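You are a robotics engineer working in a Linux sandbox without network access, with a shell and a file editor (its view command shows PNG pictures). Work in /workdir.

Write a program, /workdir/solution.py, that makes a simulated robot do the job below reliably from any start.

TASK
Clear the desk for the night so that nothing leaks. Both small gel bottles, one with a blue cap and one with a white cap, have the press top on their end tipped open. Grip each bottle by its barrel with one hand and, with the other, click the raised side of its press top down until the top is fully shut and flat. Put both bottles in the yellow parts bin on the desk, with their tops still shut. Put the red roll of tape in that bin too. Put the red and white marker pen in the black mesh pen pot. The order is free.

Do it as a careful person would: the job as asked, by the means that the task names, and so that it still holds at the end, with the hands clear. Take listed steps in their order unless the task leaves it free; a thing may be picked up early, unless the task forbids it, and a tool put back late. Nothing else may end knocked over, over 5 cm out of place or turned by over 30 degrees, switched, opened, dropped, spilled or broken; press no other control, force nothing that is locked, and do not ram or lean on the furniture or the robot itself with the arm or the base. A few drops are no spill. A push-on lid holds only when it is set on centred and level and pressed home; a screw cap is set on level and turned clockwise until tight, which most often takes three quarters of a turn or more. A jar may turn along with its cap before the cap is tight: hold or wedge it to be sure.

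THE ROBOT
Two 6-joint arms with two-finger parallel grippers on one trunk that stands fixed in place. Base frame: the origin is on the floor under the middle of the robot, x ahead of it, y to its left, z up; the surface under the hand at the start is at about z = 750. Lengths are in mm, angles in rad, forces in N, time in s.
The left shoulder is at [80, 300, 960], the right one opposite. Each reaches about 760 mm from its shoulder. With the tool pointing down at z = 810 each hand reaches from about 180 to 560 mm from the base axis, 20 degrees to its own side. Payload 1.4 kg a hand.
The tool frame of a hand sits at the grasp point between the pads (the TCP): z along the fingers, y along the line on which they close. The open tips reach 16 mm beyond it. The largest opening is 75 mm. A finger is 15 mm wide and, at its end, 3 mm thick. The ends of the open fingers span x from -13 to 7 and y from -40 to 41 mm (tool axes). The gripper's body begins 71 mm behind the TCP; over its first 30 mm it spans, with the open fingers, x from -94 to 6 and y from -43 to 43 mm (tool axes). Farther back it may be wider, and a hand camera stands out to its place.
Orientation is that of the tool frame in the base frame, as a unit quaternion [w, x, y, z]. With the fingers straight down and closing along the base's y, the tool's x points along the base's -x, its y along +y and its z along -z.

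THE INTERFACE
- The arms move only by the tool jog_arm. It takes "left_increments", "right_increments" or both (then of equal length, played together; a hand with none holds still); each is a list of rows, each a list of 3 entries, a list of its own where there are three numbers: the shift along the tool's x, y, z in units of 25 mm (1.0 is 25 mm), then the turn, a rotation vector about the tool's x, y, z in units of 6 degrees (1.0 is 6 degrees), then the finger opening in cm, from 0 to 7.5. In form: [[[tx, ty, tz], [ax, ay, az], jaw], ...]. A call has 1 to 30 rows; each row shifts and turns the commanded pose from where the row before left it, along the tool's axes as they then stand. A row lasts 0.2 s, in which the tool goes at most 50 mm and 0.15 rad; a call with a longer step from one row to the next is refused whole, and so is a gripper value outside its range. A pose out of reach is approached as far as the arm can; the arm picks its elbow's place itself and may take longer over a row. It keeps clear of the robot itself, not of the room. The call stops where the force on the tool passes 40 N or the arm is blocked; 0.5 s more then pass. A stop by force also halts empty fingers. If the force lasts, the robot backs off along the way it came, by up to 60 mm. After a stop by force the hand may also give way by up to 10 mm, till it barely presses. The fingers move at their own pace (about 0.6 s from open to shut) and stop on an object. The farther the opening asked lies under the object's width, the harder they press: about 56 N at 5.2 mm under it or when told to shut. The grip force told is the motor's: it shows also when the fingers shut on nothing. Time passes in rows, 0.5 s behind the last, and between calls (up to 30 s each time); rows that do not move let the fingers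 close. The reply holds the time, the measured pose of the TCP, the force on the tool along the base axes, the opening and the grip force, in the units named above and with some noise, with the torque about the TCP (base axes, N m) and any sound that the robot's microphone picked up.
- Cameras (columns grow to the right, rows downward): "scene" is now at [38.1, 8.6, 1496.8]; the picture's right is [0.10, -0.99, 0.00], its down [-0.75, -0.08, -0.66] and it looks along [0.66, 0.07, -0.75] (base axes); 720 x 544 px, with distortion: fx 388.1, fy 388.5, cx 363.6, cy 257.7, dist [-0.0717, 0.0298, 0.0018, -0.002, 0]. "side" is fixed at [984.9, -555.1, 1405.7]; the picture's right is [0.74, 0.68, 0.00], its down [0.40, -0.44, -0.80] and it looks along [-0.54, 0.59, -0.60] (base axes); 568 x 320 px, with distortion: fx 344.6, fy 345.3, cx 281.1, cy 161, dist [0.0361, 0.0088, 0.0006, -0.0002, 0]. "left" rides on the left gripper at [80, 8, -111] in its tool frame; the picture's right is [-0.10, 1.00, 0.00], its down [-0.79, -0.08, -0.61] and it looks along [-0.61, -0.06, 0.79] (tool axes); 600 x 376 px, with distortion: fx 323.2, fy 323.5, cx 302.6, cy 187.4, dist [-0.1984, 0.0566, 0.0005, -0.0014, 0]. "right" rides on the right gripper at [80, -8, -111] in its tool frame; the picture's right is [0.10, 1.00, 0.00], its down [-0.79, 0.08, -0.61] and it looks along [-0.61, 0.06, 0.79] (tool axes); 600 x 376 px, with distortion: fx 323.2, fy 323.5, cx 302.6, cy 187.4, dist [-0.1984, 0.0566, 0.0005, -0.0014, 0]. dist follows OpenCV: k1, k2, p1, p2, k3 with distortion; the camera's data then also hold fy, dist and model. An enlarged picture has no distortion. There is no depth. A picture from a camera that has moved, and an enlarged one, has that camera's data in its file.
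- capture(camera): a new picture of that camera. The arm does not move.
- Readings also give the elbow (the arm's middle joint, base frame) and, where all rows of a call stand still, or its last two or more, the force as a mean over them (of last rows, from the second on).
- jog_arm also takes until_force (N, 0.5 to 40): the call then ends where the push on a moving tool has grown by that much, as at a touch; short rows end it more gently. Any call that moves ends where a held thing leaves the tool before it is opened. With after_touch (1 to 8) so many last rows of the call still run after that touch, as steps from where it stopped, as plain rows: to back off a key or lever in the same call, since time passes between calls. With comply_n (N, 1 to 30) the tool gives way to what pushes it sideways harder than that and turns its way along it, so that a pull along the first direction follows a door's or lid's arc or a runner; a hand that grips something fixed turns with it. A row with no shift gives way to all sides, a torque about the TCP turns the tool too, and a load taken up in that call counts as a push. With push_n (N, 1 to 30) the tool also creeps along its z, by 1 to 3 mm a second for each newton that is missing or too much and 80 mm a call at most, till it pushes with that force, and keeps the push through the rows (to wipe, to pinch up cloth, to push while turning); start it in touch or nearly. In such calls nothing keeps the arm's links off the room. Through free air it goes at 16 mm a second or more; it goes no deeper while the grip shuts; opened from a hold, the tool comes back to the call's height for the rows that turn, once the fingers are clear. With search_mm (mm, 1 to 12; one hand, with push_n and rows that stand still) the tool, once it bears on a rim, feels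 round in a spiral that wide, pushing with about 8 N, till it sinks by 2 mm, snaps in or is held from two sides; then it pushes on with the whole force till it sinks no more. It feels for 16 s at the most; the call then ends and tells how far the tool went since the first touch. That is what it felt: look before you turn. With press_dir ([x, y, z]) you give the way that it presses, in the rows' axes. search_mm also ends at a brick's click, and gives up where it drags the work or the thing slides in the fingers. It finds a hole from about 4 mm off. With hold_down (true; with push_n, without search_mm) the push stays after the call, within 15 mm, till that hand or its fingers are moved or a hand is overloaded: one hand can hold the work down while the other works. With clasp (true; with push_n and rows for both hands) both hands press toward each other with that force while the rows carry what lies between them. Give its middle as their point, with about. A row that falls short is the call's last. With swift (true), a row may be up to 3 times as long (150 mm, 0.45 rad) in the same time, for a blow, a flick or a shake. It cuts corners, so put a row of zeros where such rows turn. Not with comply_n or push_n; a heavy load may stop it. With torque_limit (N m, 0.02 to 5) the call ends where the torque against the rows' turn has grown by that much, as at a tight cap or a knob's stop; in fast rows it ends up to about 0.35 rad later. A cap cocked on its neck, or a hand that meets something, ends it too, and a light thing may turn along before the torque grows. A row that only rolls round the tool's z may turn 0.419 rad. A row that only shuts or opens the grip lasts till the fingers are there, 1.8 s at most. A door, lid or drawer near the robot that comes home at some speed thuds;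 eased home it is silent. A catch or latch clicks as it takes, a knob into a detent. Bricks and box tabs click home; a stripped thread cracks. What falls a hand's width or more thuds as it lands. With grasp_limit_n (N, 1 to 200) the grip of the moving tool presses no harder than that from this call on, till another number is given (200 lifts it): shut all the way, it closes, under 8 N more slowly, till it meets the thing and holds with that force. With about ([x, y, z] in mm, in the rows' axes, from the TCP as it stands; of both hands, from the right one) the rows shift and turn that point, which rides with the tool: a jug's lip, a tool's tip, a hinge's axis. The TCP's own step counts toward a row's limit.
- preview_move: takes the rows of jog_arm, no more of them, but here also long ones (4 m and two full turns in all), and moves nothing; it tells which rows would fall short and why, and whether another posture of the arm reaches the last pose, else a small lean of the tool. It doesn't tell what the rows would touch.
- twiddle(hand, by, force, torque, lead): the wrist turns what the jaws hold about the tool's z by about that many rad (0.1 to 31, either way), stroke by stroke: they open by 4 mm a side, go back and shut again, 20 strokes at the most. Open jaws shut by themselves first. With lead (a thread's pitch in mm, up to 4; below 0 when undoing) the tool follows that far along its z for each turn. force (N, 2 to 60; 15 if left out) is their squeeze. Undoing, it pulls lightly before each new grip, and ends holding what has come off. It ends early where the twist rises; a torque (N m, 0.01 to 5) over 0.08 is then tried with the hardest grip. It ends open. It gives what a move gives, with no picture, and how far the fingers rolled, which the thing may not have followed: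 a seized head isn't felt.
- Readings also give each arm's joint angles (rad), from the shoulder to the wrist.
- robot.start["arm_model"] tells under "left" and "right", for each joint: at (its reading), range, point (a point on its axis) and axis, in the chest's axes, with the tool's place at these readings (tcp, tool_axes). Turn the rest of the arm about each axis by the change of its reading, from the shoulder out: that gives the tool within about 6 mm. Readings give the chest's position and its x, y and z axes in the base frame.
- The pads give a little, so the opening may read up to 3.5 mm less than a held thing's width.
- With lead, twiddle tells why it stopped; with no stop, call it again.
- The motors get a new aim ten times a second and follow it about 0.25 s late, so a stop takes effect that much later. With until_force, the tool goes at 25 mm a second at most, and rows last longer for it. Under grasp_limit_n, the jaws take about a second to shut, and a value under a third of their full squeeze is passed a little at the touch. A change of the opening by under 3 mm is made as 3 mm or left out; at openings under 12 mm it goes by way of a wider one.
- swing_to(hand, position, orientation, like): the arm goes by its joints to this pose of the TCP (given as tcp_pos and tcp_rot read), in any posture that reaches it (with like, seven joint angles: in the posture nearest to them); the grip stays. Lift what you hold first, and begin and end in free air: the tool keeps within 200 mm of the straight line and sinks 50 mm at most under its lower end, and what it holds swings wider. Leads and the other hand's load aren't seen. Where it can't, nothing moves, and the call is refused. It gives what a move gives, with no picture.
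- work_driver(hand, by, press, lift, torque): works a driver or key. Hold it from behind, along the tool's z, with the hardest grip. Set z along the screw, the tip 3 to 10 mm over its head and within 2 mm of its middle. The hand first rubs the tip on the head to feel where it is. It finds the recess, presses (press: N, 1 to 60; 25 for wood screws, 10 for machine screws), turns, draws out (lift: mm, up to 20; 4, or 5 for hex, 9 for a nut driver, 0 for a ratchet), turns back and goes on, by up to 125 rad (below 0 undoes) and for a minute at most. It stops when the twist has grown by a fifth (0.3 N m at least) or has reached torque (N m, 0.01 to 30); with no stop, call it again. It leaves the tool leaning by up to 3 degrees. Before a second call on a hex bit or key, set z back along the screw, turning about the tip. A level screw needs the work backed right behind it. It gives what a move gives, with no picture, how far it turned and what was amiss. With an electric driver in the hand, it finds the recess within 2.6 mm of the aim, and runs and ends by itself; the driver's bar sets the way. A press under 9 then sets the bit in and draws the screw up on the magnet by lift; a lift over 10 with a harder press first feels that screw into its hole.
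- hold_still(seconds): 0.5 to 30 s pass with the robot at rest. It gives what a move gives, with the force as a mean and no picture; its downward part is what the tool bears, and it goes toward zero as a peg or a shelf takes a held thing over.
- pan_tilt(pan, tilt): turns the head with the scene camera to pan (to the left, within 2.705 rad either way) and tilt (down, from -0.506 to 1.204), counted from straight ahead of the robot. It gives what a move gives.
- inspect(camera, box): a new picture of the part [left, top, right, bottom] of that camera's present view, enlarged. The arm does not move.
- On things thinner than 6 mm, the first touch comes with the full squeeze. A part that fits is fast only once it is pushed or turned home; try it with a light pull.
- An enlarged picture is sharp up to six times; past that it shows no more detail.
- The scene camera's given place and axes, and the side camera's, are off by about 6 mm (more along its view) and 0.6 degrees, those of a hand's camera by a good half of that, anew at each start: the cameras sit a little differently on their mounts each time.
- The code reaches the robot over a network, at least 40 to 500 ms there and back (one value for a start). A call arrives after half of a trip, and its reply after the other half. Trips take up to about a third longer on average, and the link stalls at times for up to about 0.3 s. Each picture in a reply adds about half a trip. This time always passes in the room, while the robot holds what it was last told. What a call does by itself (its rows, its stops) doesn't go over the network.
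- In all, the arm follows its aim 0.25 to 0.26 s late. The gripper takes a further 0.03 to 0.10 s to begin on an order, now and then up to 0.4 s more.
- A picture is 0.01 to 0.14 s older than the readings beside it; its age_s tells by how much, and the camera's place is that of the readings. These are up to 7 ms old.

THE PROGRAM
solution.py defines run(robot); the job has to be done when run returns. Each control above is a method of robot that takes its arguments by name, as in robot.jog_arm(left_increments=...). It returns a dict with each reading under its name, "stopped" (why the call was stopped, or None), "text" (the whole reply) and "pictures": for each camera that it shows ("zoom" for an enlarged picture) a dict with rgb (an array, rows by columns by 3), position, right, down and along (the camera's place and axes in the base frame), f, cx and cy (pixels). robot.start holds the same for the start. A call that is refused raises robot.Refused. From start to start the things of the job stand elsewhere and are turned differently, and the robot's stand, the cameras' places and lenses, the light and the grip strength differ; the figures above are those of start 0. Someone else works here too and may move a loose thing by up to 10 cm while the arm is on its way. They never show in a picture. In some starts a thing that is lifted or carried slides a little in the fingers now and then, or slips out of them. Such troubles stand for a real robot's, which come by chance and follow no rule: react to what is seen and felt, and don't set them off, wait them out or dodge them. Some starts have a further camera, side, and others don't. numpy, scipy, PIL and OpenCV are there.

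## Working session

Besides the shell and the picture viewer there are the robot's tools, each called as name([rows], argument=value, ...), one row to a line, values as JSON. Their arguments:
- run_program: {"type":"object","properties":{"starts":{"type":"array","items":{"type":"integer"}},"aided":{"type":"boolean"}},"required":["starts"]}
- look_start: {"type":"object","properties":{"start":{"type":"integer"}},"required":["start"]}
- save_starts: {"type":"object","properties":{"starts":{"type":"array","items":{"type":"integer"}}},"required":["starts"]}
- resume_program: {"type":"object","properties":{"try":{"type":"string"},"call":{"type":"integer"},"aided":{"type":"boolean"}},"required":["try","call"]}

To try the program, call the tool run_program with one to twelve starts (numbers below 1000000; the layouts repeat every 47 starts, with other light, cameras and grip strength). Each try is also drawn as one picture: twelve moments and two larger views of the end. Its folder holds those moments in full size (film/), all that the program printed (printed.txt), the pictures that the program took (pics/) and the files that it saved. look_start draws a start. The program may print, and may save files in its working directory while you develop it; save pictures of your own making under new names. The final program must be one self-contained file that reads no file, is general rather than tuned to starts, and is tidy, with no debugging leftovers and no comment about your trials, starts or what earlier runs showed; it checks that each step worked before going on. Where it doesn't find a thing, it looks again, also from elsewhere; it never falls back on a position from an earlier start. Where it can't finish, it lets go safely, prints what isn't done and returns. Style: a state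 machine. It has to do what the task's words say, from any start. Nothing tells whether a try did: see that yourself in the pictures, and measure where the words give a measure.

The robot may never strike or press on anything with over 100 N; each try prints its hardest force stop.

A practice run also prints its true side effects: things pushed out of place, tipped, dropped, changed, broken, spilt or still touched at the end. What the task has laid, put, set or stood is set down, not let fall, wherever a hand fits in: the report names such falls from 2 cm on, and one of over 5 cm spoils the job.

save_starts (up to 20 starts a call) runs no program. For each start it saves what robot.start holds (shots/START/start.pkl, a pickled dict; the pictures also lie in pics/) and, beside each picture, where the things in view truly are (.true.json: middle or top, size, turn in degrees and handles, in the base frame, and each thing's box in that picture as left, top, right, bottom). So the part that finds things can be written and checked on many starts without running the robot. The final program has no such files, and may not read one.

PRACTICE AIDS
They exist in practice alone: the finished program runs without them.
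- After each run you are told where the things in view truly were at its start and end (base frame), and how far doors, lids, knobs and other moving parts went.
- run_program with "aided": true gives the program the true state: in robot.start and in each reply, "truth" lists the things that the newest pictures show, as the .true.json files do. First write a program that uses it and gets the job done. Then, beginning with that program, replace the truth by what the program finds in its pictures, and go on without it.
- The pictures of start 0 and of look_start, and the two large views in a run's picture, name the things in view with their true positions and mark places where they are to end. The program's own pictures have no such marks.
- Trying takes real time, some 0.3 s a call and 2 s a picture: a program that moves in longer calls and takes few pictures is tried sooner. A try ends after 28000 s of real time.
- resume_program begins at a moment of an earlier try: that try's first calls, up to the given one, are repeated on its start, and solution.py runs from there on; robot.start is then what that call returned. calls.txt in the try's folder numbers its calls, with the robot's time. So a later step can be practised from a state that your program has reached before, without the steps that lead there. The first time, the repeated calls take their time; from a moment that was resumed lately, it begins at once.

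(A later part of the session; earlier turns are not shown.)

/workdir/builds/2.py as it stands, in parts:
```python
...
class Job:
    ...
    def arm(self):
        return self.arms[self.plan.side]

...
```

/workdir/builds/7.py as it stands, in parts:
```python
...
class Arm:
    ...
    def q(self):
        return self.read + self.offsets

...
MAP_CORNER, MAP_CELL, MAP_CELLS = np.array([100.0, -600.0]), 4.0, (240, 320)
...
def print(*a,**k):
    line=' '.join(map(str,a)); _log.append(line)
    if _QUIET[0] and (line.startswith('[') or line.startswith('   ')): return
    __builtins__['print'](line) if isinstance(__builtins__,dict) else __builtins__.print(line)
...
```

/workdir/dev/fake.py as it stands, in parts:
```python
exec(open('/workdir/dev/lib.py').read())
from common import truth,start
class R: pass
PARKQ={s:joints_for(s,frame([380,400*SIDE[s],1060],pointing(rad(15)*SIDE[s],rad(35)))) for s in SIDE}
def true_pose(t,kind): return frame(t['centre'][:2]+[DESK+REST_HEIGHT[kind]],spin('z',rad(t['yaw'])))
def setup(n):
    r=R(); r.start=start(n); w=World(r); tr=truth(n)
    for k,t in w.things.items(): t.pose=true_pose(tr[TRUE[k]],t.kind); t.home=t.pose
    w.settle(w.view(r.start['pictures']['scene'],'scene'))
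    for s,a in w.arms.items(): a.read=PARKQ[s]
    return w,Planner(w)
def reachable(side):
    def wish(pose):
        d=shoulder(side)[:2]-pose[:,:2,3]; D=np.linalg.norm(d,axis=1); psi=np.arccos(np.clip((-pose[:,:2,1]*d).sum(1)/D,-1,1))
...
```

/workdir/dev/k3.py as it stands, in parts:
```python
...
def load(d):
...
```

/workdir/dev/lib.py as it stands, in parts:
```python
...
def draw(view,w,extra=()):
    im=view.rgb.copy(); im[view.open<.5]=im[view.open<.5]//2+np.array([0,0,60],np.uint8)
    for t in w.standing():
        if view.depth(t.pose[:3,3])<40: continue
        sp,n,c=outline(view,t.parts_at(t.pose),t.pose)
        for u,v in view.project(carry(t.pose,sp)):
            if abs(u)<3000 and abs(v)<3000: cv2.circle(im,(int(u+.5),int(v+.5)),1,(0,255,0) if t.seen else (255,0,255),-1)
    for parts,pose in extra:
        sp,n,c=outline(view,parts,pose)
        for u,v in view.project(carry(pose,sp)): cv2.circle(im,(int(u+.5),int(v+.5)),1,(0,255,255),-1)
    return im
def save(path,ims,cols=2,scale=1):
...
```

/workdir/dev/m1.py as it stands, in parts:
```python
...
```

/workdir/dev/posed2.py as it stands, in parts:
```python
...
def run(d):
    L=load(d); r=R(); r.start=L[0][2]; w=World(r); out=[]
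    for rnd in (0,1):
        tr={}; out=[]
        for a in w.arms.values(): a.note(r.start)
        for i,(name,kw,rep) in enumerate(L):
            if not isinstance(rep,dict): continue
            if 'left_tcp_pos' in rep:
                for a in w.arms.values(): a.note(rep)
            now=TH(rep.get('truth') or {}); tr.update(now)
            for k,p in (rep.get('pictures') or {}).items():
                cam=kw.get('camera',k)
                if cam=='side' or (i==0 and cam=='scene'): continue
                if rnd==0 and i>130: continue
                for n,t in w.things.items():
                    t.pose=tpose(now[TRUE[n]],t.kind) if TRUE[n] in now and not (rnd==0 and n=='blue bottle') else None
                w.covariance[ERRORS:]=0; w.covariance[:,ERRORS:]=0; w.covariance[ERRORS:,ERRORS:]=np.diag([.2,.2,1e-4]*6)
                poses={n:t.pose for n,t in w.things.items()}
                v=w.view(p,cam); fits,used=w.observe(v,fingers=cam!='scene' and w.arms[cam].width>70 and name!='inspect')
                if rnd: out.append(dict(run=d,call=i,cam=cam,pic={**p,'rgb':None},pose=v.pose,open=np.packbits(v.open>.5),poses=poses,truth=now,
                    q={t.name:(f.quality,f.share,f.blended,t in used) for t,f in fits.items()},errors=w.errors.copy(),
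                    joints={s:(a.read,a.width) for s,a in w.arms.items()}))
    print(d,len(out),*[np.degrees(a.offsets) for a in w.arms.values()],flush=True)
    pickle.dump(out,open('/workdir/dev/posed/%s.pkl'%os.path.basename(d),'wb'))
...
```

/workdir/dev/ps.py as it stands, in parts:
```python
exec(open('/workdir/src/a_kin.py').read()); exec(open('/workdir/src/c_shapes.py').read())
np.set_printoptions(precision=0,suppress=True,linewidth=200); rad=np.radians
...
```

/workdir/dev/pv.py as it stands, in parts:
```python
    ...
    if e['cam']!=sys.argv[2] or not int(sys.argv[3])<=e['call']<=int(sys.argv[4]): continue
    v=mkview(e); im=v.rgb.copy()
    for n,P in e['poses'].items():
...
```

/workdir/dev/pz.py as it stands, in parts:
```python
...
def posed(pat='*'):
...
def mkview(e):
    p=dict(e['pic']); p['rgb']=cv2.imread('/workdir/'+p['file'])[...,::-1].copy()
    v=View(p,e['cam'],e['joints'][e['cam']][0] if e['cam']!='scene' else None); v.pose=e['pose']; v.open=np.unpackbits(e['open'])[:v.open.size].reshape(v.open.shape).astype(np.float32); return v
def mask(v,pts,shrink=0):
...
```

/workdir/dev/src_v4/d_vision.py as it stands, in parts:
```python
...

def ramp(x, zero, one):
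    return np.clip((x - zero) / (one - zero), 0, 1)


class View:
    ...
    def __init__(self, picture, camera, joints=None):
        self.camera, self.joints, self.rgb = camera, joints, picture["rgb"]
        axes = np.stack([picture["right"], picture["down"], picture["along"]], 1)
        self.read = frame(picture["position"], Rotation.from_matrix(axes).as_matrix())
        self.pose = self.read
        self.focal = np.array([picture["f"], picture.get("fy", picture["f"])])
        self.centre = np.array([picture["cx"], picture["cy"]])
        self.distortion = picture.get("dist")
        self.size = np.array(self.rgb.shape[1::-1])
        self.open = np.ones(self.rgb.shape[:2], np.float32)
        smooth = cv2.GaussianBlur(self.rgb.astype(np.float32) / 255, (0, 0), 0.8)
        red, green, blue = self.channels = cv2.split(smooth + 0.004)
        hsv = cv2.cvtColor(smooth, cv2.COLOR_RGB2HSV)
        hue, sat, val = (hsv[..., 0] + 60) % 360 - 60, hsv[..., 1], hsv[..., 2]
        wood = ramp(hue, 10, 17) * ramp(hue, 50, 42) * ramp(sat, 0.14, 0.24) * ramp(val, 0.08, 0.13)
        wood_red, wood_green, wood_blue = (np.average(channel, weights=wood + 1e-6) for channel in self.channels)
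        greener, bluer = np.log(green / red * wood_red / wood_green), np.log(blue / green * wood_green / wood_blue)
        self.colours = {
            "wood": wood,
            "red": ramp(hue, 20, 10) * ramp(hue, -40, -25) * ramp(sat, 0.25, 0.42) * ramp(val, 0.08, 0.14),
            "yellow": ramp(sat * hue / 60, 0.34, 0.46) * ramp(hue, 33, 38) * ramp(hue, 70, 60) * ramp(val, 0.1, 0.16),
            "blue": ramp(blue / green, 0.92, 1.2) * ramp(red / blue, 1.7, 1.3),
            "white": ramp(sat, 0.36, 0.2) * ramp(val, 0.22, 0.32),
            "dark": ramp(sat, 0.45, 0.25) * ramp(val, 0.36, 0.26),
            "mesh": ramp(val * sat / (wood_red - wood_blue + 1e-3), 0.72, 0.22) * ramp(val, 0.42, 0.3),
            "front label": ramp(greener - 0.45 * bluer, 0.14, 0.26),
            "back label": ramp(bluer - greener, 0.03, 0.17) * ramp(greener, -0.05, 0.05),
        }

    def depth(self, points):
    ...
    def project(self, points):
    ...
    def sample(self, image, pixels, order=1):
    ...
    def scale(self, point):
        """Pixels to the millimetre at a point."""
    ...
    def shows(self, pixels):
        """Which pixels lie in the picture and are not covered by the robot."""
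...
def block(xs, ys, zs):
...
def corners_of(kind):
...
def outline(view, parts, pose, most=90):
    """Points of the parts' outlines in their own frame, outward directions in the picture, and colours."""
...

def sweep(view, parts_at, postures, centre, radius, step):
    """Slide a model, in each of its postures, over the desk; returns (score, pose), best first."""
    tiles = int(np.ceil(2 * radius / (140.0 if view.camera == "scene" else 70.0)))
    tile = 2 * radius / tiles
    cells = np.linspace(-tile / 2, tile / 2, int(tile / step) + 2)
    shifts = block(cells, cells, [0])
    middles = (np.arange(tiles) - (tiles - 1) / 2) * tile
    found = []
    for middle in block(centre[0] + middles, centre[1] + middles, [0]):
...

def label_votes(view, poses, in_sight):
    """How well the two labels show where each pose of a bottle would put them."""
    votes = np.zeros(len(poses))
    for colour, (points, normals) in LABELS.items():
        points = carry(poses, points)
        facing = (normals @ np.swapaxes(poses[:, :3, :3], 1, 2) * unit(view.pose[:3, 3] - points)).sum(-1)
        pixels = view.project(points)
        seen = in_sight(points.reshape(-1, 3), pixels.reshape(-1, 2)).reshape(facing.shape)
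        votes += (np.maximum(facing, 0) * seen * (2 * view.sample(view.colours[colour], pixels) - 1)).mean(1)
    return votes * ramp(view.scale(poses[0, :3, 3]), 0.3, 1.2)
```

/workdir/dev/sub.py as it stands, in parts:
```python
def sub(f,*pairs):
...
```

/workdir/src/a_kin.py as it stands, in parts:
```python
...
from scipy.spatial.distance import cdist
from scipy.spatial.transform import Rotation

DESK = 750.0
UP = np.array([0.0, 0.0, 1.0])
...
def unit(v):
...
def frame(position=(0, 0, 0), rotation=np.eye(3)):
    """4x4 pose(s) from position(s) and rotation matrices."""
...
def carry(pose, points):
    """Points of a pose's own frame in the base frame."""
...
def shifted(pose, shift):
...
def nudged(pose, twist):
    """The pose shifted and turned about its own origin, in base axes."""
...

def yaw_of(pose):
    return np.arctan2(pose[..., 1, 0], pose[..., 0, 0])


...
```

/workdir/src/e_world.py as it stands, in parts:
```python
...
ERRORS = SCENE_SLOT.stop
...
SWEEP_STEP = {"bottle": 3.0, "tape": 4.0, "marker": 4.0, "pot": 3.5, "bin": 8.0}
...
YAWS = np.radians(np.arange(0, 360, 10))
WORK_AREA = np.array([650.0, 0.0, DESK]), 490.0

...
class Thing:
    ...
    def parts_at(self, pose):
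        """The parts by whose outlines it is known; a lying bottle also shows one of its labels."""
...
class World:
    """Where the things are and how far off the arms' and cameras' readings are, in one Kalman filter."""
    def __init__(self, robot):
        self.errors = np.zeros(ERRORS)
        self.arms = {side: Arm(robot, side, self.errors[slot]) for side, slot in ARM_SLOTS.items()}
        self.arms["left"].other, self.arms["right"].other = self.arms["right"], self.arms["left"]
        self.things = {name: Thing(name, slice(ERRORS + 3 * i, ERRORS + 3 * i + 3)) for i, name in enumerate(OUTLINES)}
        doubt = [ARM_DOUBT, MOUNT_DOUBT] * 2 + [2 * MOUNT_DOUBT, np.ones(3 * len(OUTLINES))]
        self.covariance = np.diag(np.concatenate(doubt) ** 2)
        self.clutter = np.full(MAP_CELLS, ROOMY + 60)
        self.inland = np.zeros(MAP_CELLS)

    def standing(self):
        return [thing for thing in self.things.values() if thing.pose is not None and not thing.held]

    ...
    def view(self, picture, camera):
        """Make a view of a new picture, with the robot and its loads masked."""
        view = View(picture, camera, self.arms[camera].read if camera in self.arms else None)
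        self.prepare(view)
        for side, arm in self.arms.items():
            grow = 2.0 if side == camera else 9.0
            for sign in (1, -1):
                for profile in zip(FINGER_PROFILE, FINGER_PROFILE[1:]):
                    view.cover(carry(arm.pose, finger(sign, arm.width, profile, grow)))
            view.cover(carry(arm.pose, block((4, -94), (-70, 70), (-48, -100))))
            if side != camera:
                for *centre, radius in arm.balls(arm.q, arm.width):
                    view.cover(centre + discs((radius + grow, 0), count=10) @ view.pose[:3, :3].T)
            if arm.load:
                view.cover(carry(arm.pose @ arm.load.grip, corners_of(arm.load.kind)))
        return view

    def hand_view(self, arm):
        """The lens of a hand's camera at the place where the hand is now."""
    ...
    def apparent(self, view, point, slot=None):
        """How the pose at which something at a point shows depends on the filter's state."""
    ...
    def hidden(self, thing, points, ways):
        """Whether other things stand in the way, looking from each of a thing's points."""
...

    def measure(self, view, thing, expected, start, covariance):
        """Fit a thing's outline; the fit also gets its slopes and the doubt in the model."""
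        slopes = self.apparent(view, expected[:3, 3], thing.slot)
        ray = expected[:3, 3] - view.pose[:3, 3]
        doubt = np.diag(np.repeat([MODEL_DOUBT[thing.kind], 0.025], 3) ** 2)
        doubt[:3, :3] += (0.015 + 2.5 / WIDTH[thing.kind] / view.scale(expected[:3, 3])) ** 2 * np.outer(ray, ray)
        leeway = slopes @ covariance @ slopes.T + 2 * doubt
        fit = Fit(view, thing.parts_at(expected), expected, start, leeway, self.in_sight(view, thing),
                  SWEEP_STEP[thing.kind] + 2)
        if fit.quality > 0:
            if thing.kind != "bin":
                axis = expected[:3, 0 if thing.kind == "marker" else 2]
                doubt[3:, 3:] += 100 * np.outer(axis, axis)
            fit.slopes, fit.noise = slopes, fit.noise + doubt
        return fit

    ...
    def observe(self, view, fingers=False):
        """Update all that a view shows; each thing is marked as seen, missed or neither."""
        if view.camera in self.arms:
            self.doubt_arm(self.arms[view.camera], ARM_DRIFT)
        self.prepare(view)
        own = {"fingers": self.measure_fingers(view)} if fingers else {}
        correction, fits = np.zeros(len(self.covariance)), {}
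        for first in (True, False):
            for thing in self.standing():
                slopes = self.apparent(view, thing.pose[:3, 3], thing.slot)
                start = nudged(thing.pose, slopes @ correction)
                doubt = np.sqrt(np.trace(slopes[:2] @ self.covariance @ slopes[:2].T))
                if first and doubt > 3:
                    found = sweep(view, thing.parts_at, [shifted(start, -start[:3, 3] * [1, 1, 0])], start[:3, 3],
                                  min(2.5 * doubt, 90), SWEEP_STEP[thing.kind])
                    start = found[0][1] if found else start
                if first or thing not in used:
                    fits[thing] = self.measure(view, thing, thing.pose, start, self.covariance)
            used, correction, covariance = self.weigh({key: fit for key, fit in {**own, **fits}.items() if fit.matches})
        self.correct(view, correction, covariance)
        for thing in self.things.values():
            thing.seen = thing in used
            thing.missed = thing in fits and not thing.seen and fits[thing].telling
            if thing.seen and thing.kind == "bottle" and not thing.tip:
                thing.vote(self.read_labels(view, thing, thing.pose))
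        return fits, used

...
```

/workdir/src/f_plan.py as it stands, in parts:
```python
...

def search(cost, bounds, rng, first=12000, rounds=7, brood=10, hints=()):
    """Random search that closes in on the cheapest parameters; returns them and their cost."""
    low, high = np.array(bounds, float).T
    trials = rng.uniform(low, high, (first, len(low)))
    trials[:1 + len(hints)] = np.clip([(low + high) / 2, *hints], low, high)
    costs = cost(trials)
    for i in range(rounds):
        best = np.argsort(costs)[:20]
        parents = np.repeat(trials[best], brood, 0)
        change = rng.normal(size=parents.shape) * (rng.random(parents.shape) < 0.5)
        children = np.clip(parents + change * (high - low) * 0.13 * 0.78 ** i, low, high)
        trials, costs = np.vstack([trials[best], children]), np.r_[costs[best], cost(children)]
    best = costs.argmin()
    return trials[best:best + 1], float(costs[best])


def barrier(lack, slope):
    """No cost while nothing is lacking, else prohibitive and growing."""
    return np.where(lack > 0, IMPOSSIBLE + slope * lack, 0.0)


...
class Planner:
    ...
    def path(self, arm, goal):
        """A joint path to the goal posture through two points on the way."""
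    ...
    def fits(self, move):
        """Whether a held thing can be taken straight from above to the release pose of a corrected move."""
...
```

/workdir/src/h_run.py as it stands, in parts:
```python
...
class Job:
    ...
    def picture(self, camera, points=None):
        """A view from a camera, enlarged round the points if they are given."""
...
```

```bash
cd /workdir; cp -r src dev/src_v7; cat > /tmp/e.py <<'EOF'
import sys; sys.path.insert(0,'dev')
from sub import sub
s=open('src/f_plan.py').read(); i=s.index('def search(cost'); j=s.index('def barrier'); search=s[i:j]
sub('f_plan.py',search,'')
sub('a_kin.py','from scipy.spatial.transform import Rotation\n','from scipy.spatial.transform import Rotation\nfrom scipy.special import ndtri\n')
s=open('src/a_kin.py').read(); i=s.index('def yaw_of'); j=s.index('\n\n\n',i)+3
open('src/a_kin.py','w').write(s[:j]+search+s[j:])
sub('d_vision.py',
('def ramp(x, zero, one):','        hsv = cv2'),
'''WOOD_TINT = np.array([1.31, 1.0, 0.67])


def ramp(x, zero, one):
    return np.clip((x - zero) / (one - zero), 0, 1)


class View:
    """A picture with its lens, the camera pose as read, and soft colour maps."""

    def __init__(self, picture, camera, joints=None):
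        self.camera, self.joints = camera, joints
        self.rgb = cv2.GaussianBlur(picture["rgb"].astype(np.float32) / 255, (0, 0), 0.8) + 0.004
        axes = np.stack([picture["right"], picture["down"], picture["along"]], 1)
        self.read = frame(picture["position"], Rotation.from_matrix(axes).as_matrix())
        self.pose = self.read
        self.focal = np.array([picture["f"], picture.get("fy", picture["f"])])
        self.centre = np.array([picture["cx"], picture["cy"]])
        self.distortion = picture.get("dist")
        self.size = np.array(self.rgb.shape[1::-1])
        self.open = np.ones(self.rgb.shape[:2], np.float32)
        self.channels = self.colours = self.slopes = None

    def wood_tints(self, points):
        """The colours, relative to their green, of those points of the desk that show its wood."""
        pixels = self.project(points)
        colours = self.sample(self.rgb, pixels[self.shows(pixels) & (self.depth(points) > 50)], 0)
        tints = colours / colours[:, 1:2]
        return tints[(np.abs(np.log(tints / WOOD_TINT)) < 0.25).all(1) & (colours[:, 1] > 0.15)]

    def sort_colours(self, wood_tint):
        """Undo the colour cast by which the wood has this tint, and map the colours of the things."""
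        smooth = self.rgb * (WOOD_TINT / wood_tint).astype(np.float32)
        red, green, blue = self.channels = cv2.split(smooth)
''',
'ramp(blue / green, 0.92, 1.2) * ramp(red / blue, 1.7, 1.3),','ramp(blue / green, 0.92, 1.2) * ramp(red / blue, 1.7, 1.3) * ramp(green, 0.45, 0.3),',
('def sweep(view','def label_votes'),
'''def outline_score(view, points, across, colours):
    """For sets of outline points, how clearly their colours end there; across leads from a point to the outside."""
    inner, outer = view.project(points - across), view.project(points + across)
    seen = view.shows(inner) & view.shows(outer)
    contrast = np.zeros(seen.shape)
    for colour in set(colours):
        i, image = colours == colour, view.colours[colour]
        contrast[:, i] = view.sample(image, inner[:, i], 0) - view.sample(image, outer[:, i], 0)
    return (contrast * seen).sum(1) / (0.8 * seen.sum(1) + 0.2 * seen.shape[1])


def sweep(view, parts_at, postures, centre, radius, step):
    """Slide a model, in each of its postures, over the desk; returns (score, pose), best first."""
    tiles = int(np.ceil(2 * radius / (140.0 if view.camera == "scene" else 70.0)))
    tile = 2 * radius / tiles
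    cells = np.linspace(-tile / 2, tile / 2, int(tile / step) + 2)
    shifts = block(cells, cells, [0])
    middles = (np.arange(tiles) - (tiles - 1) / 2) * tile
    found = []
    for middle in block(centre[0] + middles, centre[1] + middles, [0]):
        best = (0.0, None)
        for pose in shifted(np.array(postures), middle):
            parts = parts_at(pose)
            keys = carry(pose, parts[0][0]).mean(0) + shifts
            pixels = view.project(keys)
            ahead = view.depth(keys) > 70
            if not (ahead & view.shows(pixels) & (view.sample(view.colours[parts[0][1]], pixels, 0) > 0.3)).any():
                continue
            spots, normals, colours = outline(view, parts, pose, 28)
            spots, across = carry(pose, spots), 0.8 * step * normals @ view.pose[:3, :2].T
            tried = shifts[ahead]
            for some in (slice(0, None, 5), slice(None)):
                score = outline_score(view, spots[some] + tried[:, None], across[some], colours[some])
                tried = tried[np.argsort(-score)[:80]]
            if score.max() > best[0]:
                best = (score.max(), shifted(pose, tried[0]))
        if best[1] is not None:
            found.append(best)
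    return sorted(found, key=lambda item: -item[0])


''')
sub('e_world.py',
'WORK_AREA = ','DESK_SAMPLES = block(np.arange(380, 760, 12), np.arange(-60, 330, 12), [DESK])\nWORK_AREA = ',
'''        self.inland = np.zeros(MAP_CELLS)
''','''        self.inland = np.zeros(MAP_CELLS)
        self.wood_tints = defaultdict(lambda: np.tile(WOOD_TINT, (15, 1)))
        self.rng = np.random.default_rng(0)
''',
'''corners_of(arm.load.kind)))
        return view''','''corners_of(arm.load.kind)))
        self.wood_tints[camera] = np.vstack([self.wood_tints[camera], view.wood_tints(DESK_SAMPLES)])
        view.sort_colours(np.median(self.wood_tints[camera], 0))
        return view''',
'''    def measure(self, view, thing, expected''','''    def align(self, view):
        """Search for the change of the filter's state that lays all outlines together onto a view."""
        values, vectors = np.linalg.eigh(self.covariance)
        spread, outlines, drifts = vectors * np.sqrt(np.maximum(values, 0)), [], []
        for thing in self.standing():
            spots, normals, colours = outline(view, thing.parts_at(thing.pose), thing.pose, 20)
            points, step = carry(thing.pose, spots), SWEEP_STEP[thing.kind]
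            keep = ((np.abs(view.project(points) / view.size - 0.5) < 0.6).all(1) & (view.depth(points) > 50)
                    & ~self.hidden(thing, points, unit(view.pose[:3, 3] - points)))
            if keep.mean() > 0.25:
                twists = (self.apparent(view, thing.pose[:3, 3], thing.slot) @ spread).T[:, None]
                moves = twists[..., :3] + np.cross(twists[..., 3:], points[keep] - thing.pose[:3, 3])
                outlines.append((points[keep], moves, step * normals[keep] @ view.pose[:3, :2].T, colours[keep]))
                drift = view.project(points[keep] + moves / 100) - view.project(points[keep])
                drifts.append(100 * drift.reshape(len(spread), -1) / view.scale(points[0]) / step / keep.sum() ** 0.5)
        if max((np.linalg.norm(drift) for drift in drifts), default=0) < 0.8:
            return np.zeros(len(spread))
        ways = np.linalg.svd(np.hstack(drifts), full_matrices=False)[0][:, :8]

        def cost(x):
            amounts = 1.4 * ndtri(x)
            total = 0.015 * (amounts ** 2).sum(1)
            for points, moves, across, colours in outlines:
                tried = points + np.tensordot(amounts @ ways.T, moves, 1)
                total -= sum(outline_score(view, tried, band * across, colours) for band in (0.8, 2.5)) / 2
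            return total
        return spread @ ways @ (1.4 * ndtri(search(cost, [(0.001, 0.999)] * ways.shape[1], self.rng, 3000, 11, 8)[0][0]))

    def measure(self, view, thing, expected''',
('        correction, fits = np.zeros(len(self.covariance)), {}','            used, correction, covariance = '),
'''        correction, fits, used = self.align(view), {}, {}
        for _ in range(2):
            for thing in self.standing():
                if thing not in used:
                    start = nudged(thing.pose, self.apparent(view, thing.pose[:3, 3], thing.slot) @ correction)
                    fits[thing] = self.measure(view, thing, thing.pose, start, self.covariance)
''')
EOF
python3 /tmp/e.py; sed -i 's/im=view.rgb.copy(); im\[view/im=(view.rgb.clip(0,1)*255).astype(np.uint8); im[view/' dev/lib.py; sed -i 's/im=v.rgb.copy()/im=(v.rgb.clip(0,1)*255).astype(np.uint8)/' dev/pv.py
sed -i 's/; v.open=np.unpackbits/; v.sort_colours(e.get("tint",WOOD_TINT)); v.open=np.unpackbits/' dev/pz.py; sed -i 's/out.append(dict(run=d,/out.append(dict(tint=np.median(w.wood_tints[cam],0),run=d,/' dev/posed2.py
export OMP_NUM_THREADS=1; time python3 dev/posed2.py runs/028_start13; python3 dev/pv.py 028_start13 left 0 175 0.8
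```

```text
runs/028_start13 78 [-0.1  0.8 -0.8  4.6 -0.2  1.7] [-0.4  0.6 -0.5 -3.7 -0.5 -5.4]
0 {'wh': (0.81, 0.38, 0.0, 1.0), 'ta': (0.95, 1.0, 0.0, 1.0)} [-0.1  0.3 -0.5  4.1  0.1  1.9  1.6  0.4  0.3  0.1 -2.9  5.7 -0.3  0.1  0.1]
12 {'bl': (0.83, 1.0, 0.0, 1.0), 'wh': (0.65, 0.42, 0.26, 1.0), 'ta': (1.0, 1.0, 0.0, 1.0), 'ma': (0.75, 0.84, 0.02, 1.0)} [-0.   0.3 -0.4  4.2 -0.   1.9  1.6  0.8  0.5  0.3 -3.2  5.7 -0.4  0.1  0.2]
15 {'bl': (0.97, 1.0, 0.0, 1.0), 'wh': (0.92, 1.0, 0.02, 1.0), 'ta': (1.0, 1.0, 0.0, 1.0), 'ma': (0.8, 1.0, 0.0, 1.0), 'po': (0.79, 0.67, 0.05, 1.0), 'bi': (0.73, 0.82, 0.0, 1.0)} [-0.1  0.5 -0.7  4.3 -0.   1.8  1.5  0.8  0.9  0.2 -3.2  5.7 -0.4  0.1  0.2]
29 {} [-0.1  0.5 -0.7  4.3 -0.   1.8  1.5  0.8  0.9  0.2 -3.2  5.7 -0.4  0.1  0.2]
55 {'ta': (0.95, 0.93, 0.0, 1.0)} [-0.   0.5 -0.6  4.3 -0.   1.8  1.6  0.4  0.8  0.2 -3.2  5.7 -0.4  0.1  0.2]
66 {} [-0.   0.5 -0.6  4.3 -0.   1.8  1.6  0.4  0.8  0.2 -3.2  5.7 -0.4  0.1  0.2]
76 {'ta': (0.99, 0.88, 0.0, 1.0)} [-0.   0.5 -0.7  4.3 -0.   1.8  1.6  0.3  0.7  0.2 -3.2  5.7 -0.4  0.1  0.2]
82 {'ta': (1.0, 1.0, 0.0, 1.0), 'po': (0.71, 0.73, 0.17, 1.0), 'bi': (0.81, 0.41, 0.0, 1.0)} [-0.   0.5 -0.7  4.3  0.1  1.7  1.5  0.5  0.5  0.2 -3.2  5.6 -0.3  0.1  0.2]
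95 {} [-0.   0.5 -0.7  4.3  0.1  1.7  1.5  0.5  0.5  0.2 -3.2  5.6 -0.3  0.1  0.2]
125 {} [-0.   0.5 -0.7  4.3  0.1  1.7  1.5  0.5  0.5  0.2 -3.2  5.6 -0.3  0.1  0.2]
134 {'bl': (0.87, 1.0, 0.0, 1.0), 'ma': (0.83, 1.0, 0.0, 1.0), 'po': (0.67, 0.71, 0.18, 1.0), 'bi': (0.83, 0.85, 0.0, 1.0)} [-0.1  0.8 -0.8  4.6 -0.2  1.7  1.4  1.1  0.2  0.2 -3.2  5.6 -0.4  0.1  0.3]
146 {} [-0.1  0.8 -0.8  4.6 -0.2  1.7  1.4  1.1  0.2  0.2 -3.2  5.6 -0.4  0.1  0.3]
174 {} [-0.1  0.8 -0.8  4.6 -0.2  1.7  1.4  1.1  0.2  0.2 -3.2  5.6 -0.4  0.1  0.3]
real	0m50.110s
user	0m33.743s
sys	0m0.752s
```

View /workdir/view/m.png

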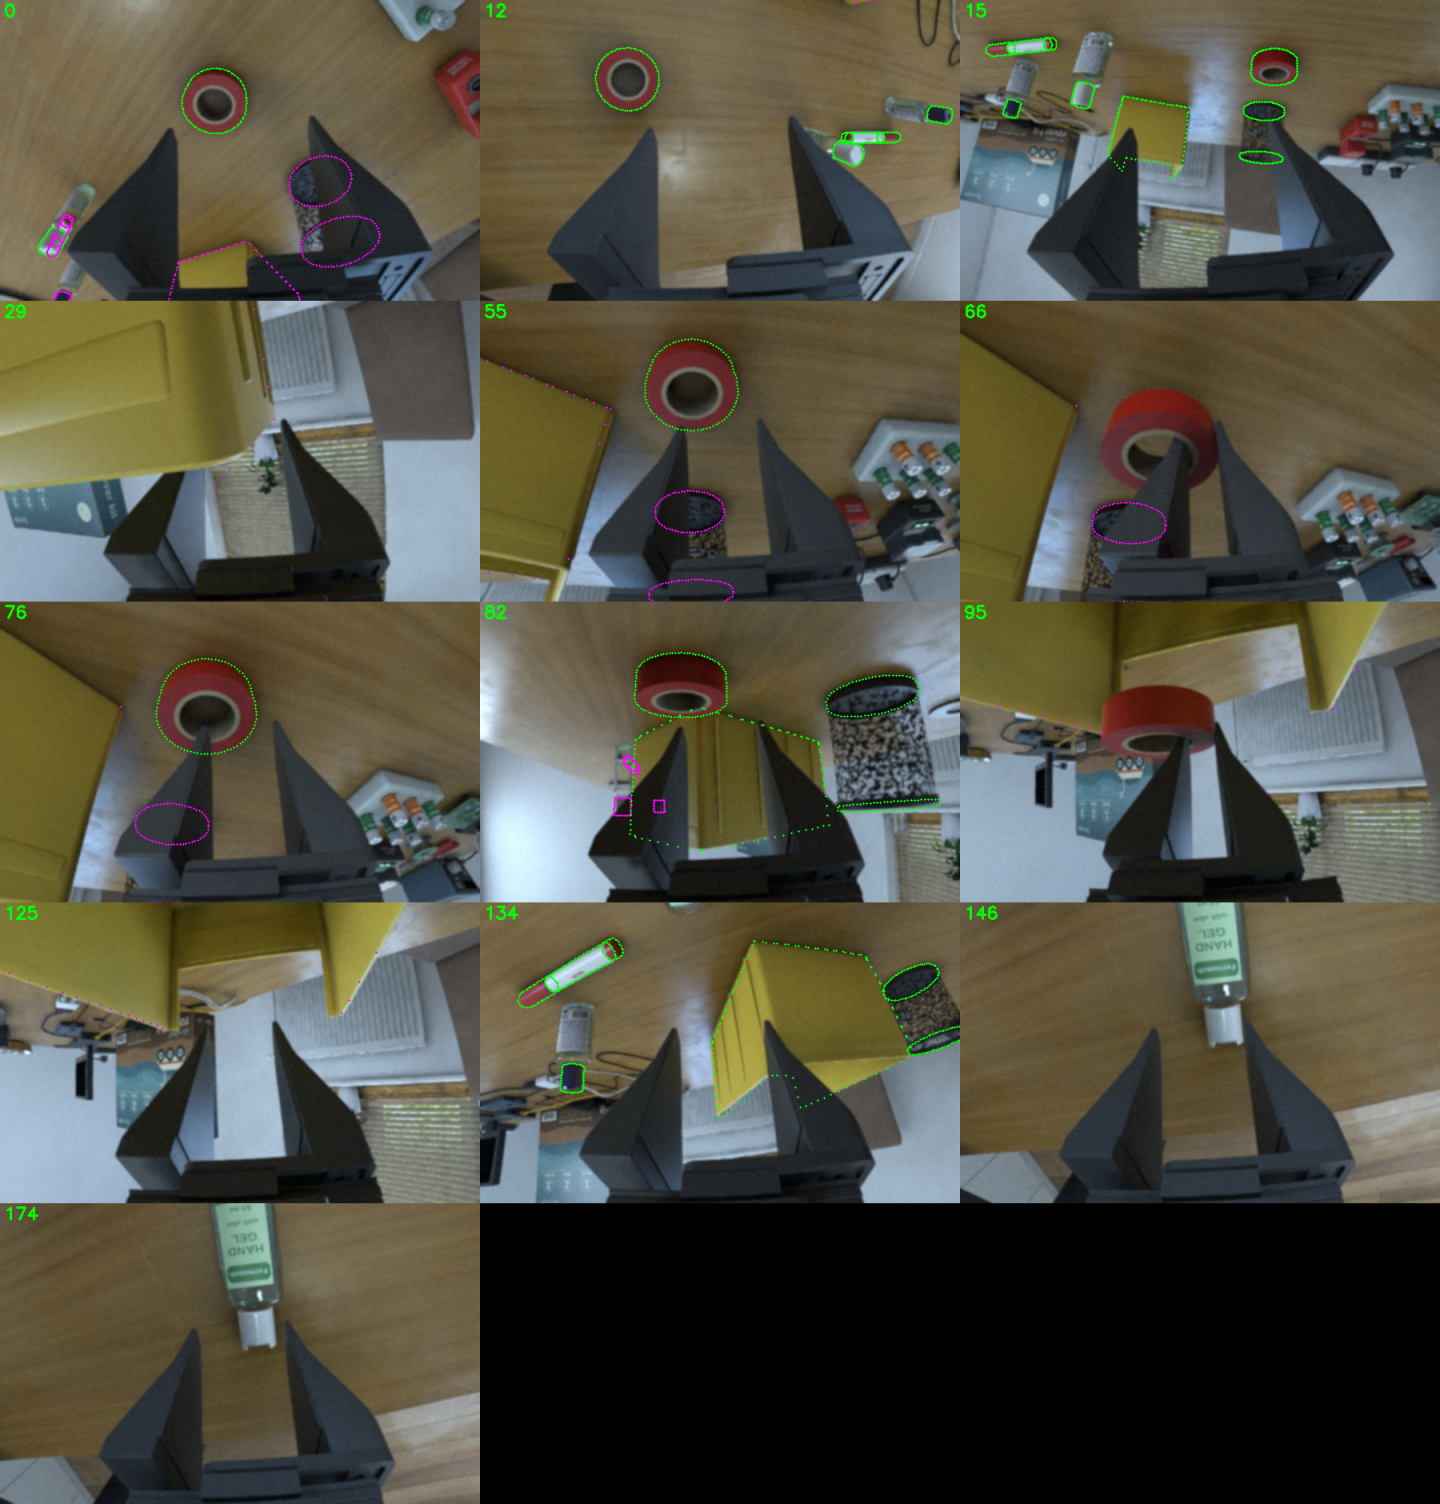

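```bash
cd /workdir; export OMP_NUM_THREADS=1; tail -6 dev/dry3.txt; python3 dev/posed2.py runs/028_start9 runs/028_start10 runs/028_start11 runs/028_start33 runs/028_start41 runs/022_start6 runs/022_start7 runs/022_start8 runs/021_start4 runs/018_start1 runs/018_start12; cat /tmp/m1.out; pgrep -af "m1.py|dry.py"
```

```text
37 taL.126 taR>60 whL.46 whL!28 whR>33 blR.59 blR!34 blR>62 maR>36  45s
38 biL~10(68) taL>79 whR.53 whR!24 whL>25 blR.60 blR!24 blL>33 biL~21(0) maR.81 maL>30  74s
39 biL~65(138) taL>47 whL.64 whR!32 whL>19 blR.83 blL!37 blL>54 biL~100(0) maL>39  61s
40 taL>92 whR.50 whR!26 whL>25 blR.69 blR!26 blL>27 maL>33  40s
41 biL~187(200) taL>48 whL.66 whL!33 whL>33 blR.65 blR!24 blR>35 biL~156(1) maR>31  66s
42 biL~13(79) taL>65 whR.83 whR!54 whL>30 blR.99 blR!55 blL>46 biL~19(0) maL>35  70s
runs/028_start9 62 [ 0.3  0.1  0.7 -0.   1.2  2.1] [ 0.3  0.3  0.1  0.3  1.5 -3.7]
runs/028_start10 53 [ 0.2  0.4 -0.2  1.6  0.7  1.4] [ 0.5  0.6 -0.9 -0.6  2.  -4. ]
runs/028_start11 52 [-0.2  0.1 -0.3 -2.2 -0.  -0.1] [-0.   0.6 -0.  -2.3 -0.3 -3.7]
runs/028_start33 67 [ 0.2  0.   0.5 -0.5  0.7 -2.4] [ 0.4  0.3  0.2 -0.2  1.1  0.9]
runs/028_start41 53 [-0.3  0.6 -1.3  4.4 -0.9 -0. ] [ 0.5  0.6  0.   0.7  0.6 -1.4]
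runs/022_start6 151 [ 0.7  0.2 -0.3  2.7  1.4 -0.1] [-0.4  0.2 -0.  -1.2 -1.3  1.1]
runs/022_start7 49 [ 0.1  0.4 -0.4  5.   0.2 -2.9] [ 0.1  0.5 -0.6 -1.3 -0.3 -1.7]
runs/022_start8 71 [ 0.7 -0.5 -0.2 -2.1  2.8  0.6] [ 0.1  0.2  0.3 -1.1  1.4  1. ]
runs/021_start4 75 [ 0.4 -0.2  0.6  0.6  0.4 -1.2] [ 0.4  0.2  1.2 -1.1  1.  -1.7]
runs/018_start1 59 [-0.6  0.5 -0.1 -0.8 -3.   1.6] [-0.1  1.   0.1  4.2 -0.6 -0.8]
runs/018_start12 63 [-0.3  0.3 -0.6  1.2  0.   4.2] [-0.6  0.2  0.1  0.  -2.  -1.4]
```

```bash
cd /workdir; tail -4 dev/dry3.txt; cat > dev/al1.py <<'EOF'
# stress test of observe() from the full prior: wide hand pictures, estimate = truth + draw from the prior
exec(open('/workdir/dev/pz.py').read())
from replay import load
class R: pass
K=float(sys.argv[1]); rng=np.random.default_rng(int(sys.argv[2])); run=None; res=[]; ims=[]
for e in posed():
    if e['cam']=='scene' or e['call']>32 or e['pic'].get('dist') is None: continue
    good=[n for n,q in e['q'].items() if q[3]]
    if not good: continue
    if e['run']!=run: run=e['run']; r=R(); r.start=load('/workdir/'+run)[0][2]
    for rep in range(2):
        w=World(r); cam=e['cam']; w.wood_tints[cam]=np.tile(e['tint'],(3000,1))
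        for s,a in w.arms.items(): a.read,a.width=e['joints'][s]
        sd=np.sqrt(np.diag(w.covariance)[:30]); w.errors[:30]=e['errors'][:30]+K*sd*rng.normal(size=30)
        common=K*rng.normal(size=2)*7
        w.covariance[ERRORS:,ERRORS:]=np.kron(np.ones((6,6)),np.diag([49,49,0.]))+np.diag([4,4,1e-3]*6)
        for n,t in w.things.items(): t.pose=None if e['poses'][n] is None else shifted(e['poses'][n],np.r_[common+rng.normal(size=2)*2,0])
        p=dict(e['pic']); p['rgb']=cv2.imread('/workdir/'+p['file'])[...,::-1].copy()
        v=w.view(p,cam); t0=time.process_time(); fits,used=w.observe(v,fingers=w.arms[cam].width>70); dt=time.process_time()-t0
        v0=copy.copy(v); v0.pose=e['pose']; err={}
        for n,t in w.things.items():
            if t.seen:
                top=np.array([[0,0,45*(t.kind=='bottle')]]); err[n]=np.linalg.norm(v.project(carry(t.pose,top))-v0.project(carry(e['poses'][n],top)))/v0.scale(t.pose[:3,3])
        wrong=[n for n in err if err[n]>7]; right=[n for n in err if err[n]<=7]; missed=[t.name for t in w.things.values() if t.missed]
        res.append((len(good),len(right),len(wrong),len(missed),dt))
        if wrong or len(right)<len(good)-1 or not right:
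            print(run,e['call'],cam,'of',len(good),'right',right,'WRONG' if wrong else '',wrong,'missed',missed,flush=True); ims.append(draw(v,w))
res=np.array(res); print(len(res),res.mean(0).round(2).tolist(),'with wrong',(res[:,2]>0).sum(),'none right',(res[:,1]==0).sum())
if ims: save('/workdir/view/m.png',ims[:12],3,.8)
EOF
export OMP_NUM_THREADS=1; time python3 dev/al1.py 1.3 0
```

```text
42 biL~13(79) taL>65 whR.83 whR!54 whL>30 blR.99 blR!55 blL>46 biL~19(0) maL>35  70s
44 biL~19(110) taL>73 whL.70 blR!88 blL>31 whL!42 whL>34 biL~26(0) maR>80  65s
45 biL~49(95) taL>93 biL~50(0) whR.82 whL!52 whL>36 blR.93 blL!52 blL>55 biL~24(8) maL>36  111s
46 poL~30(89) biL~25(170) taL>85 whL.61 whR!37 whL>20 blR.88 blL!40 blL>41 biL~41(0) poL~27(0) maL>34  182s
runs/018_start12 23 left of 4 right ['tape', 'pot'] WRONG ['blue bottle', 'marker'] missed []
runs/018_start12 23 left of 4 right ['tape', 'pot'] WRONG ['blue bottle'] missed []
runs/021_start4 12 left of 4 right ['white bottle', 'tape', 'marker'] WRONG ['blue bottle'] missed []
runs/021_start4 12 left of 4 right ['blue bottle', 'tape', 'marker'] WRONG ['white bottle'] missed []
runs/022_start8 0 left of 2 right []  [] missed ['blue bottle', 'white bottle', 'pot']
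runs/028_start11 0 left of 3 right ['white bottle', 'tape', 'pot'] WRONG ['bin'] missed []
runs/028_start11 17 left of 5 right ['white bottle', 'marker', 'bin']  [] missed []
runs/028_start13 15 left of 6 right ['blue bottle', 'white bottle', 'tape', 'marker', 'pot'] WRONG ['bin'] missed []
runs/028_start33 12 left of 4 right ['white bottle', 'tape', 'marker'] WRONG ['blue bottle'] missed []
runs/028_start41 15 left of 4 right ['tape', 'marker']  [] missed []
runs/028_start9 0 right of 1 right ['marker'] WRONG ['bin'] missed []
156 [3.1, 3.01, 0.06, 0.03, 0.73] with wrong 8 none right 1
real	2m26.256s
user	2m21.627s
sys	0m1.589s
```

View /workdir/view/m.png

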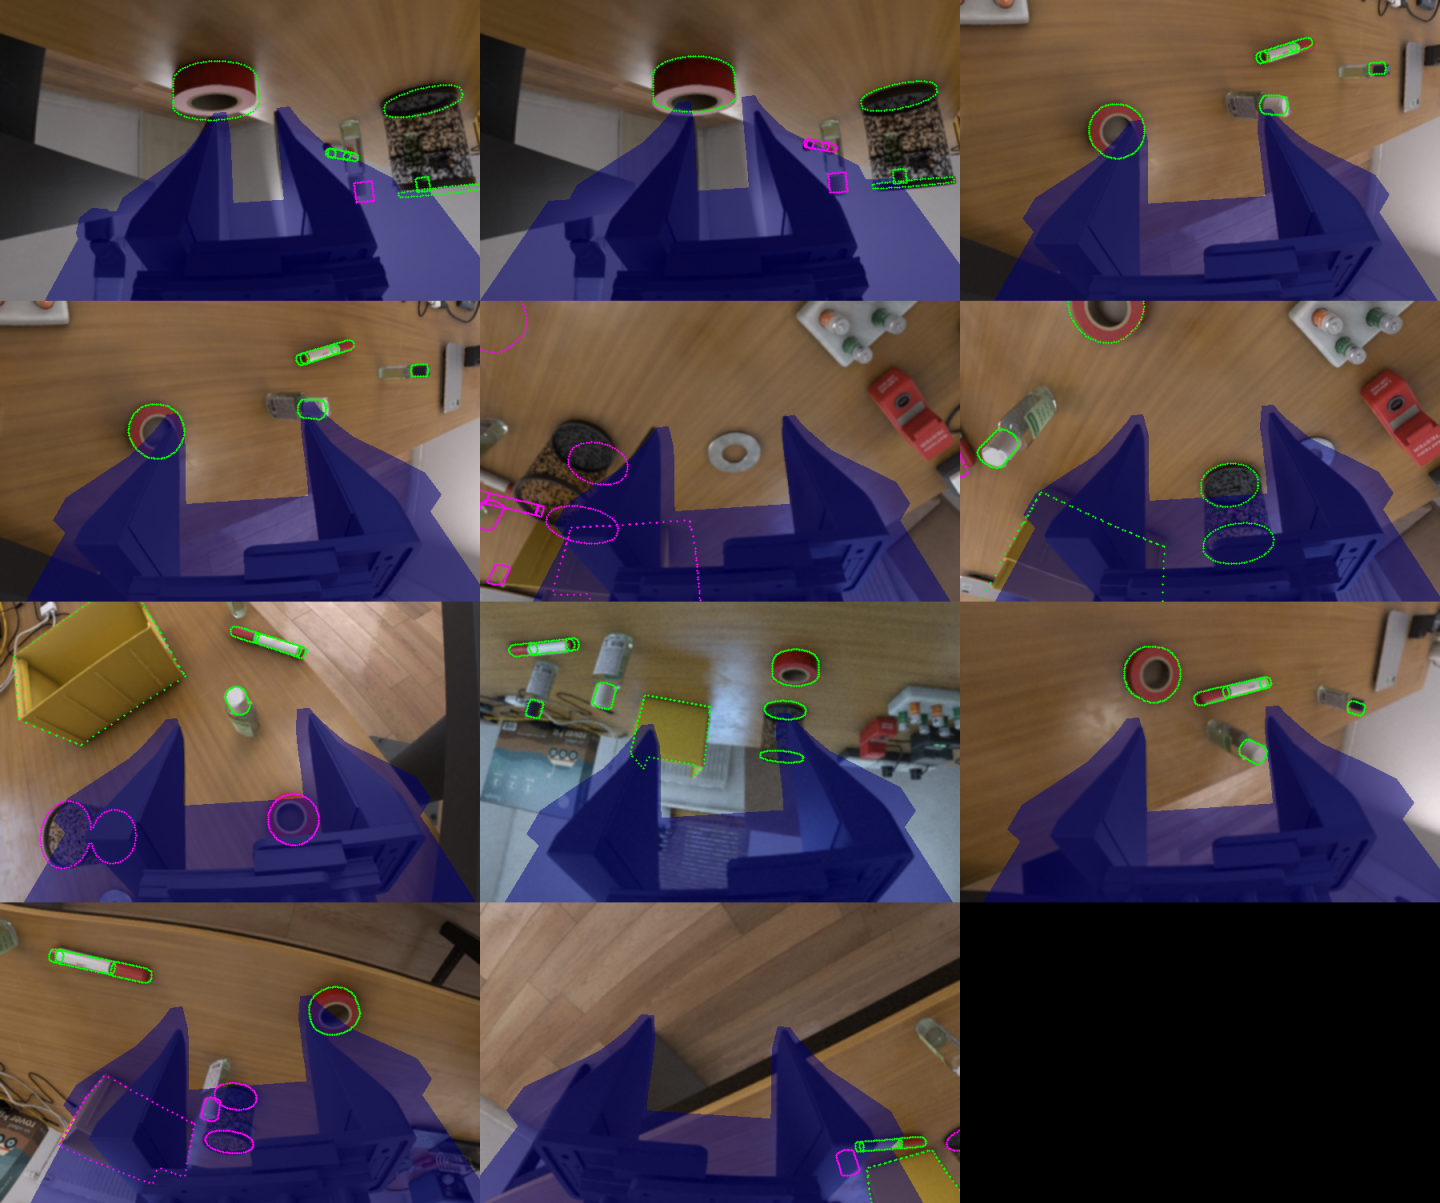

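```bash
cd /workdir; cat /tmp/m1.out; pgrep -af m1.py; python3 - <<'EOF'
import pickle,numpy as np
from collections import defaultdict
np.set_printoptions(precision=1,suppress=True,linewidth=200)
o=pickle.load(open('/workdir/dev/m1.pkl','rb')); print(set(x[0] for x in o))
G=defaultdict(list)
for d,n,c,st,free,dv,miss,f in o:
    if '13' in d: continue
    G[c,st[0] if st else '',free].append([np.linalg.norm(dv),miss,dv[2],n,int(d.split('start')[1])])
for k in sorted(G,key=str):
    a=np.array(G[k]); w=a[a[:,0].argmax()]
    print(k,len(a),'dist',np.percentile(a[:,0],[50,90,99,100]),'miss',np.percentile(a[:,1],[50,99,100]),'dz',np.percentile(a[:,2],[0,5,50,95,100]),w[3:])
for d,n,c,st,free,dv,miss,f in o:
    if '13' in d and 92<n<135: print(n,c,st,free,dv,'%.1f'%miss)
EOF
```

```text
{'runs/028_start9', 'runs/028_start10', 'runs/028_start11', 'runs/028_start41', 'runs/028_start33'}
('follow', '', False) 10 dist [2.  4.  4.2 4.2] miss [2.  4.2 4.2] dz [-4.1 -4.1 -1.8  1.7  2. ] [ 8. 41.]
('follow', 'approach', False) 55 dist [2.3 4.  5.3 5.3] miss [2.3 5.3 5.3] dz [-5.2 -4.2 -1.1  2.7  4. ] [30. 41.]
('follow', 'look_from', False) 23 dist [2.  3.  4.2 4.3] miss [2.  4.2 4.3] dz [-3.7 -3.6 -1.6  1.   1.6] [11. 10.]
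('follow', 'park', False) 79 dist [1.6 3.4 4.2 4.6] miss [1.6 4.2 4.6] dz [-4.  -3.4 -0.4  2.8  4.3] [208.   9.]
('follow', 'press', False) 11 dist [1.6 3.5 6.  6.3] miss [1.6 6.  6.3] dz [-1.8 -1.7  0.1  4.   5. ] [130.  10.]
('follow', 'slide', False) 12 dist [3.8 6.4 9.  9.3] miss [3.8 9.  9.3] dz [-2.8 -2.5  0.2  4.8  7.9] [39. 33.]
('follow', 'transport', False) 32 dist [2.7 5.5 7.  7.6] miss [2.7 7.  7.6] dz [-7.2 -5.7 -2.2  0.7  1. ] [274.  41.]
('glide', 'back_off', False) 16 dist [1.1 2.6 3.2 3.3] miss [1.1 3.2 3.3] dz [-1.2 -1.1  0.1  2.3  2.8] [166.  33.]
('glide', 'grip', False) 243 dist [1.8 4.3 7.  8.7] miss [1.8 7.  8.7] dz [-7.7 -4.1 -0.7  2.2  6. ] [43. 11.]
('glide', 'grip', True) 153 dist [1.9 4.  5.2 5.6] miss [1.9 5.2 5.6] dz [-4.9 -3.8 -0.4  2.9  4.8] [296.  11.]
('glide', 'let_go', False) 60 dist [1.9 3.2 5.6 7.5] miss [1.9 5.6 7.5] dz [-6.5 -2.8  0.4  2.7  3.7] [150.  41.]
('glide', 'press', True) 27 dist [1.6 2.8 3.7 3.9] miss [1.6 3.7 3.9] dz [-2.4 -2.2  0.3  2.4  3.1] [131.  10.]
('glide', 'set_down', False) 126 dist [2.3 6.4 9.  9.2] miss [2.3 9.  9.2] dz [-7.6 -3.1  0.8  6.8  9. ] [452.   9.]
('glide', 'set_down', True) 254 dist [ 2.5  5.9 10.1 12.5] miss [ 2.5 10.1 12.5] dz [-12.   -5.9  -1.    4.4  10.1] [271.  33.]
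('glide', 'slide', False) 52 dist [3.  5.9 8.7 8.7] miss [3.  8.7 8.7] dz [-5.  -4.3 -0.8  3.7  7.2] [40. 33.]
('jog', '', None) 10 dist [3.1 4.4 4.6 4.6] miss [0. 0. 0.] dz [-1.5 -0.6  2.2  4.   4.3] [ 4. 11.]
('jog', 'approach', None) 55 dist [ 2.8  4.4  9.3 13.4] miss [0. 0. 0.] dz [-12.8  -3.6  -1.3   2.5   3.7] [31. 11.]
('jog', 'look_from', None) 23 dist [2.1 4.3 8.3 9.2] miss [0. 0. 0.] dz [-9.  -4.9 -1.   1.7  3.4] [23. 10.]
('jog', 'park', None) 79 dist [2.7 5.2 6.6 7.4] miss [0. 0. 0.] dz [-2.2 -1.   1.7  5.4  7.2] [225.  10.]
('jog', 'press', None) 11 dist [2.4 5.9 6.2 6.3] miss [0. 0. 0.] dz [-2.9 -2.6  0.3  4.8  4.9] [129.  10.]
('jog', 'slide', None) 12 dist [ 3.8  7.5  9.9 10.2] miss [0. 0. 0.] dz [-2.7 -2.6 -0.5  4.4  8.2] [38. 33.]
('jog', 'transport', None) 32 dist [3.6 6.3 9.4 9.9] miss [0. 0. 0.] dz [-9.1 -6.5 -1.9  1.4  3.3] [291.   9.]
```

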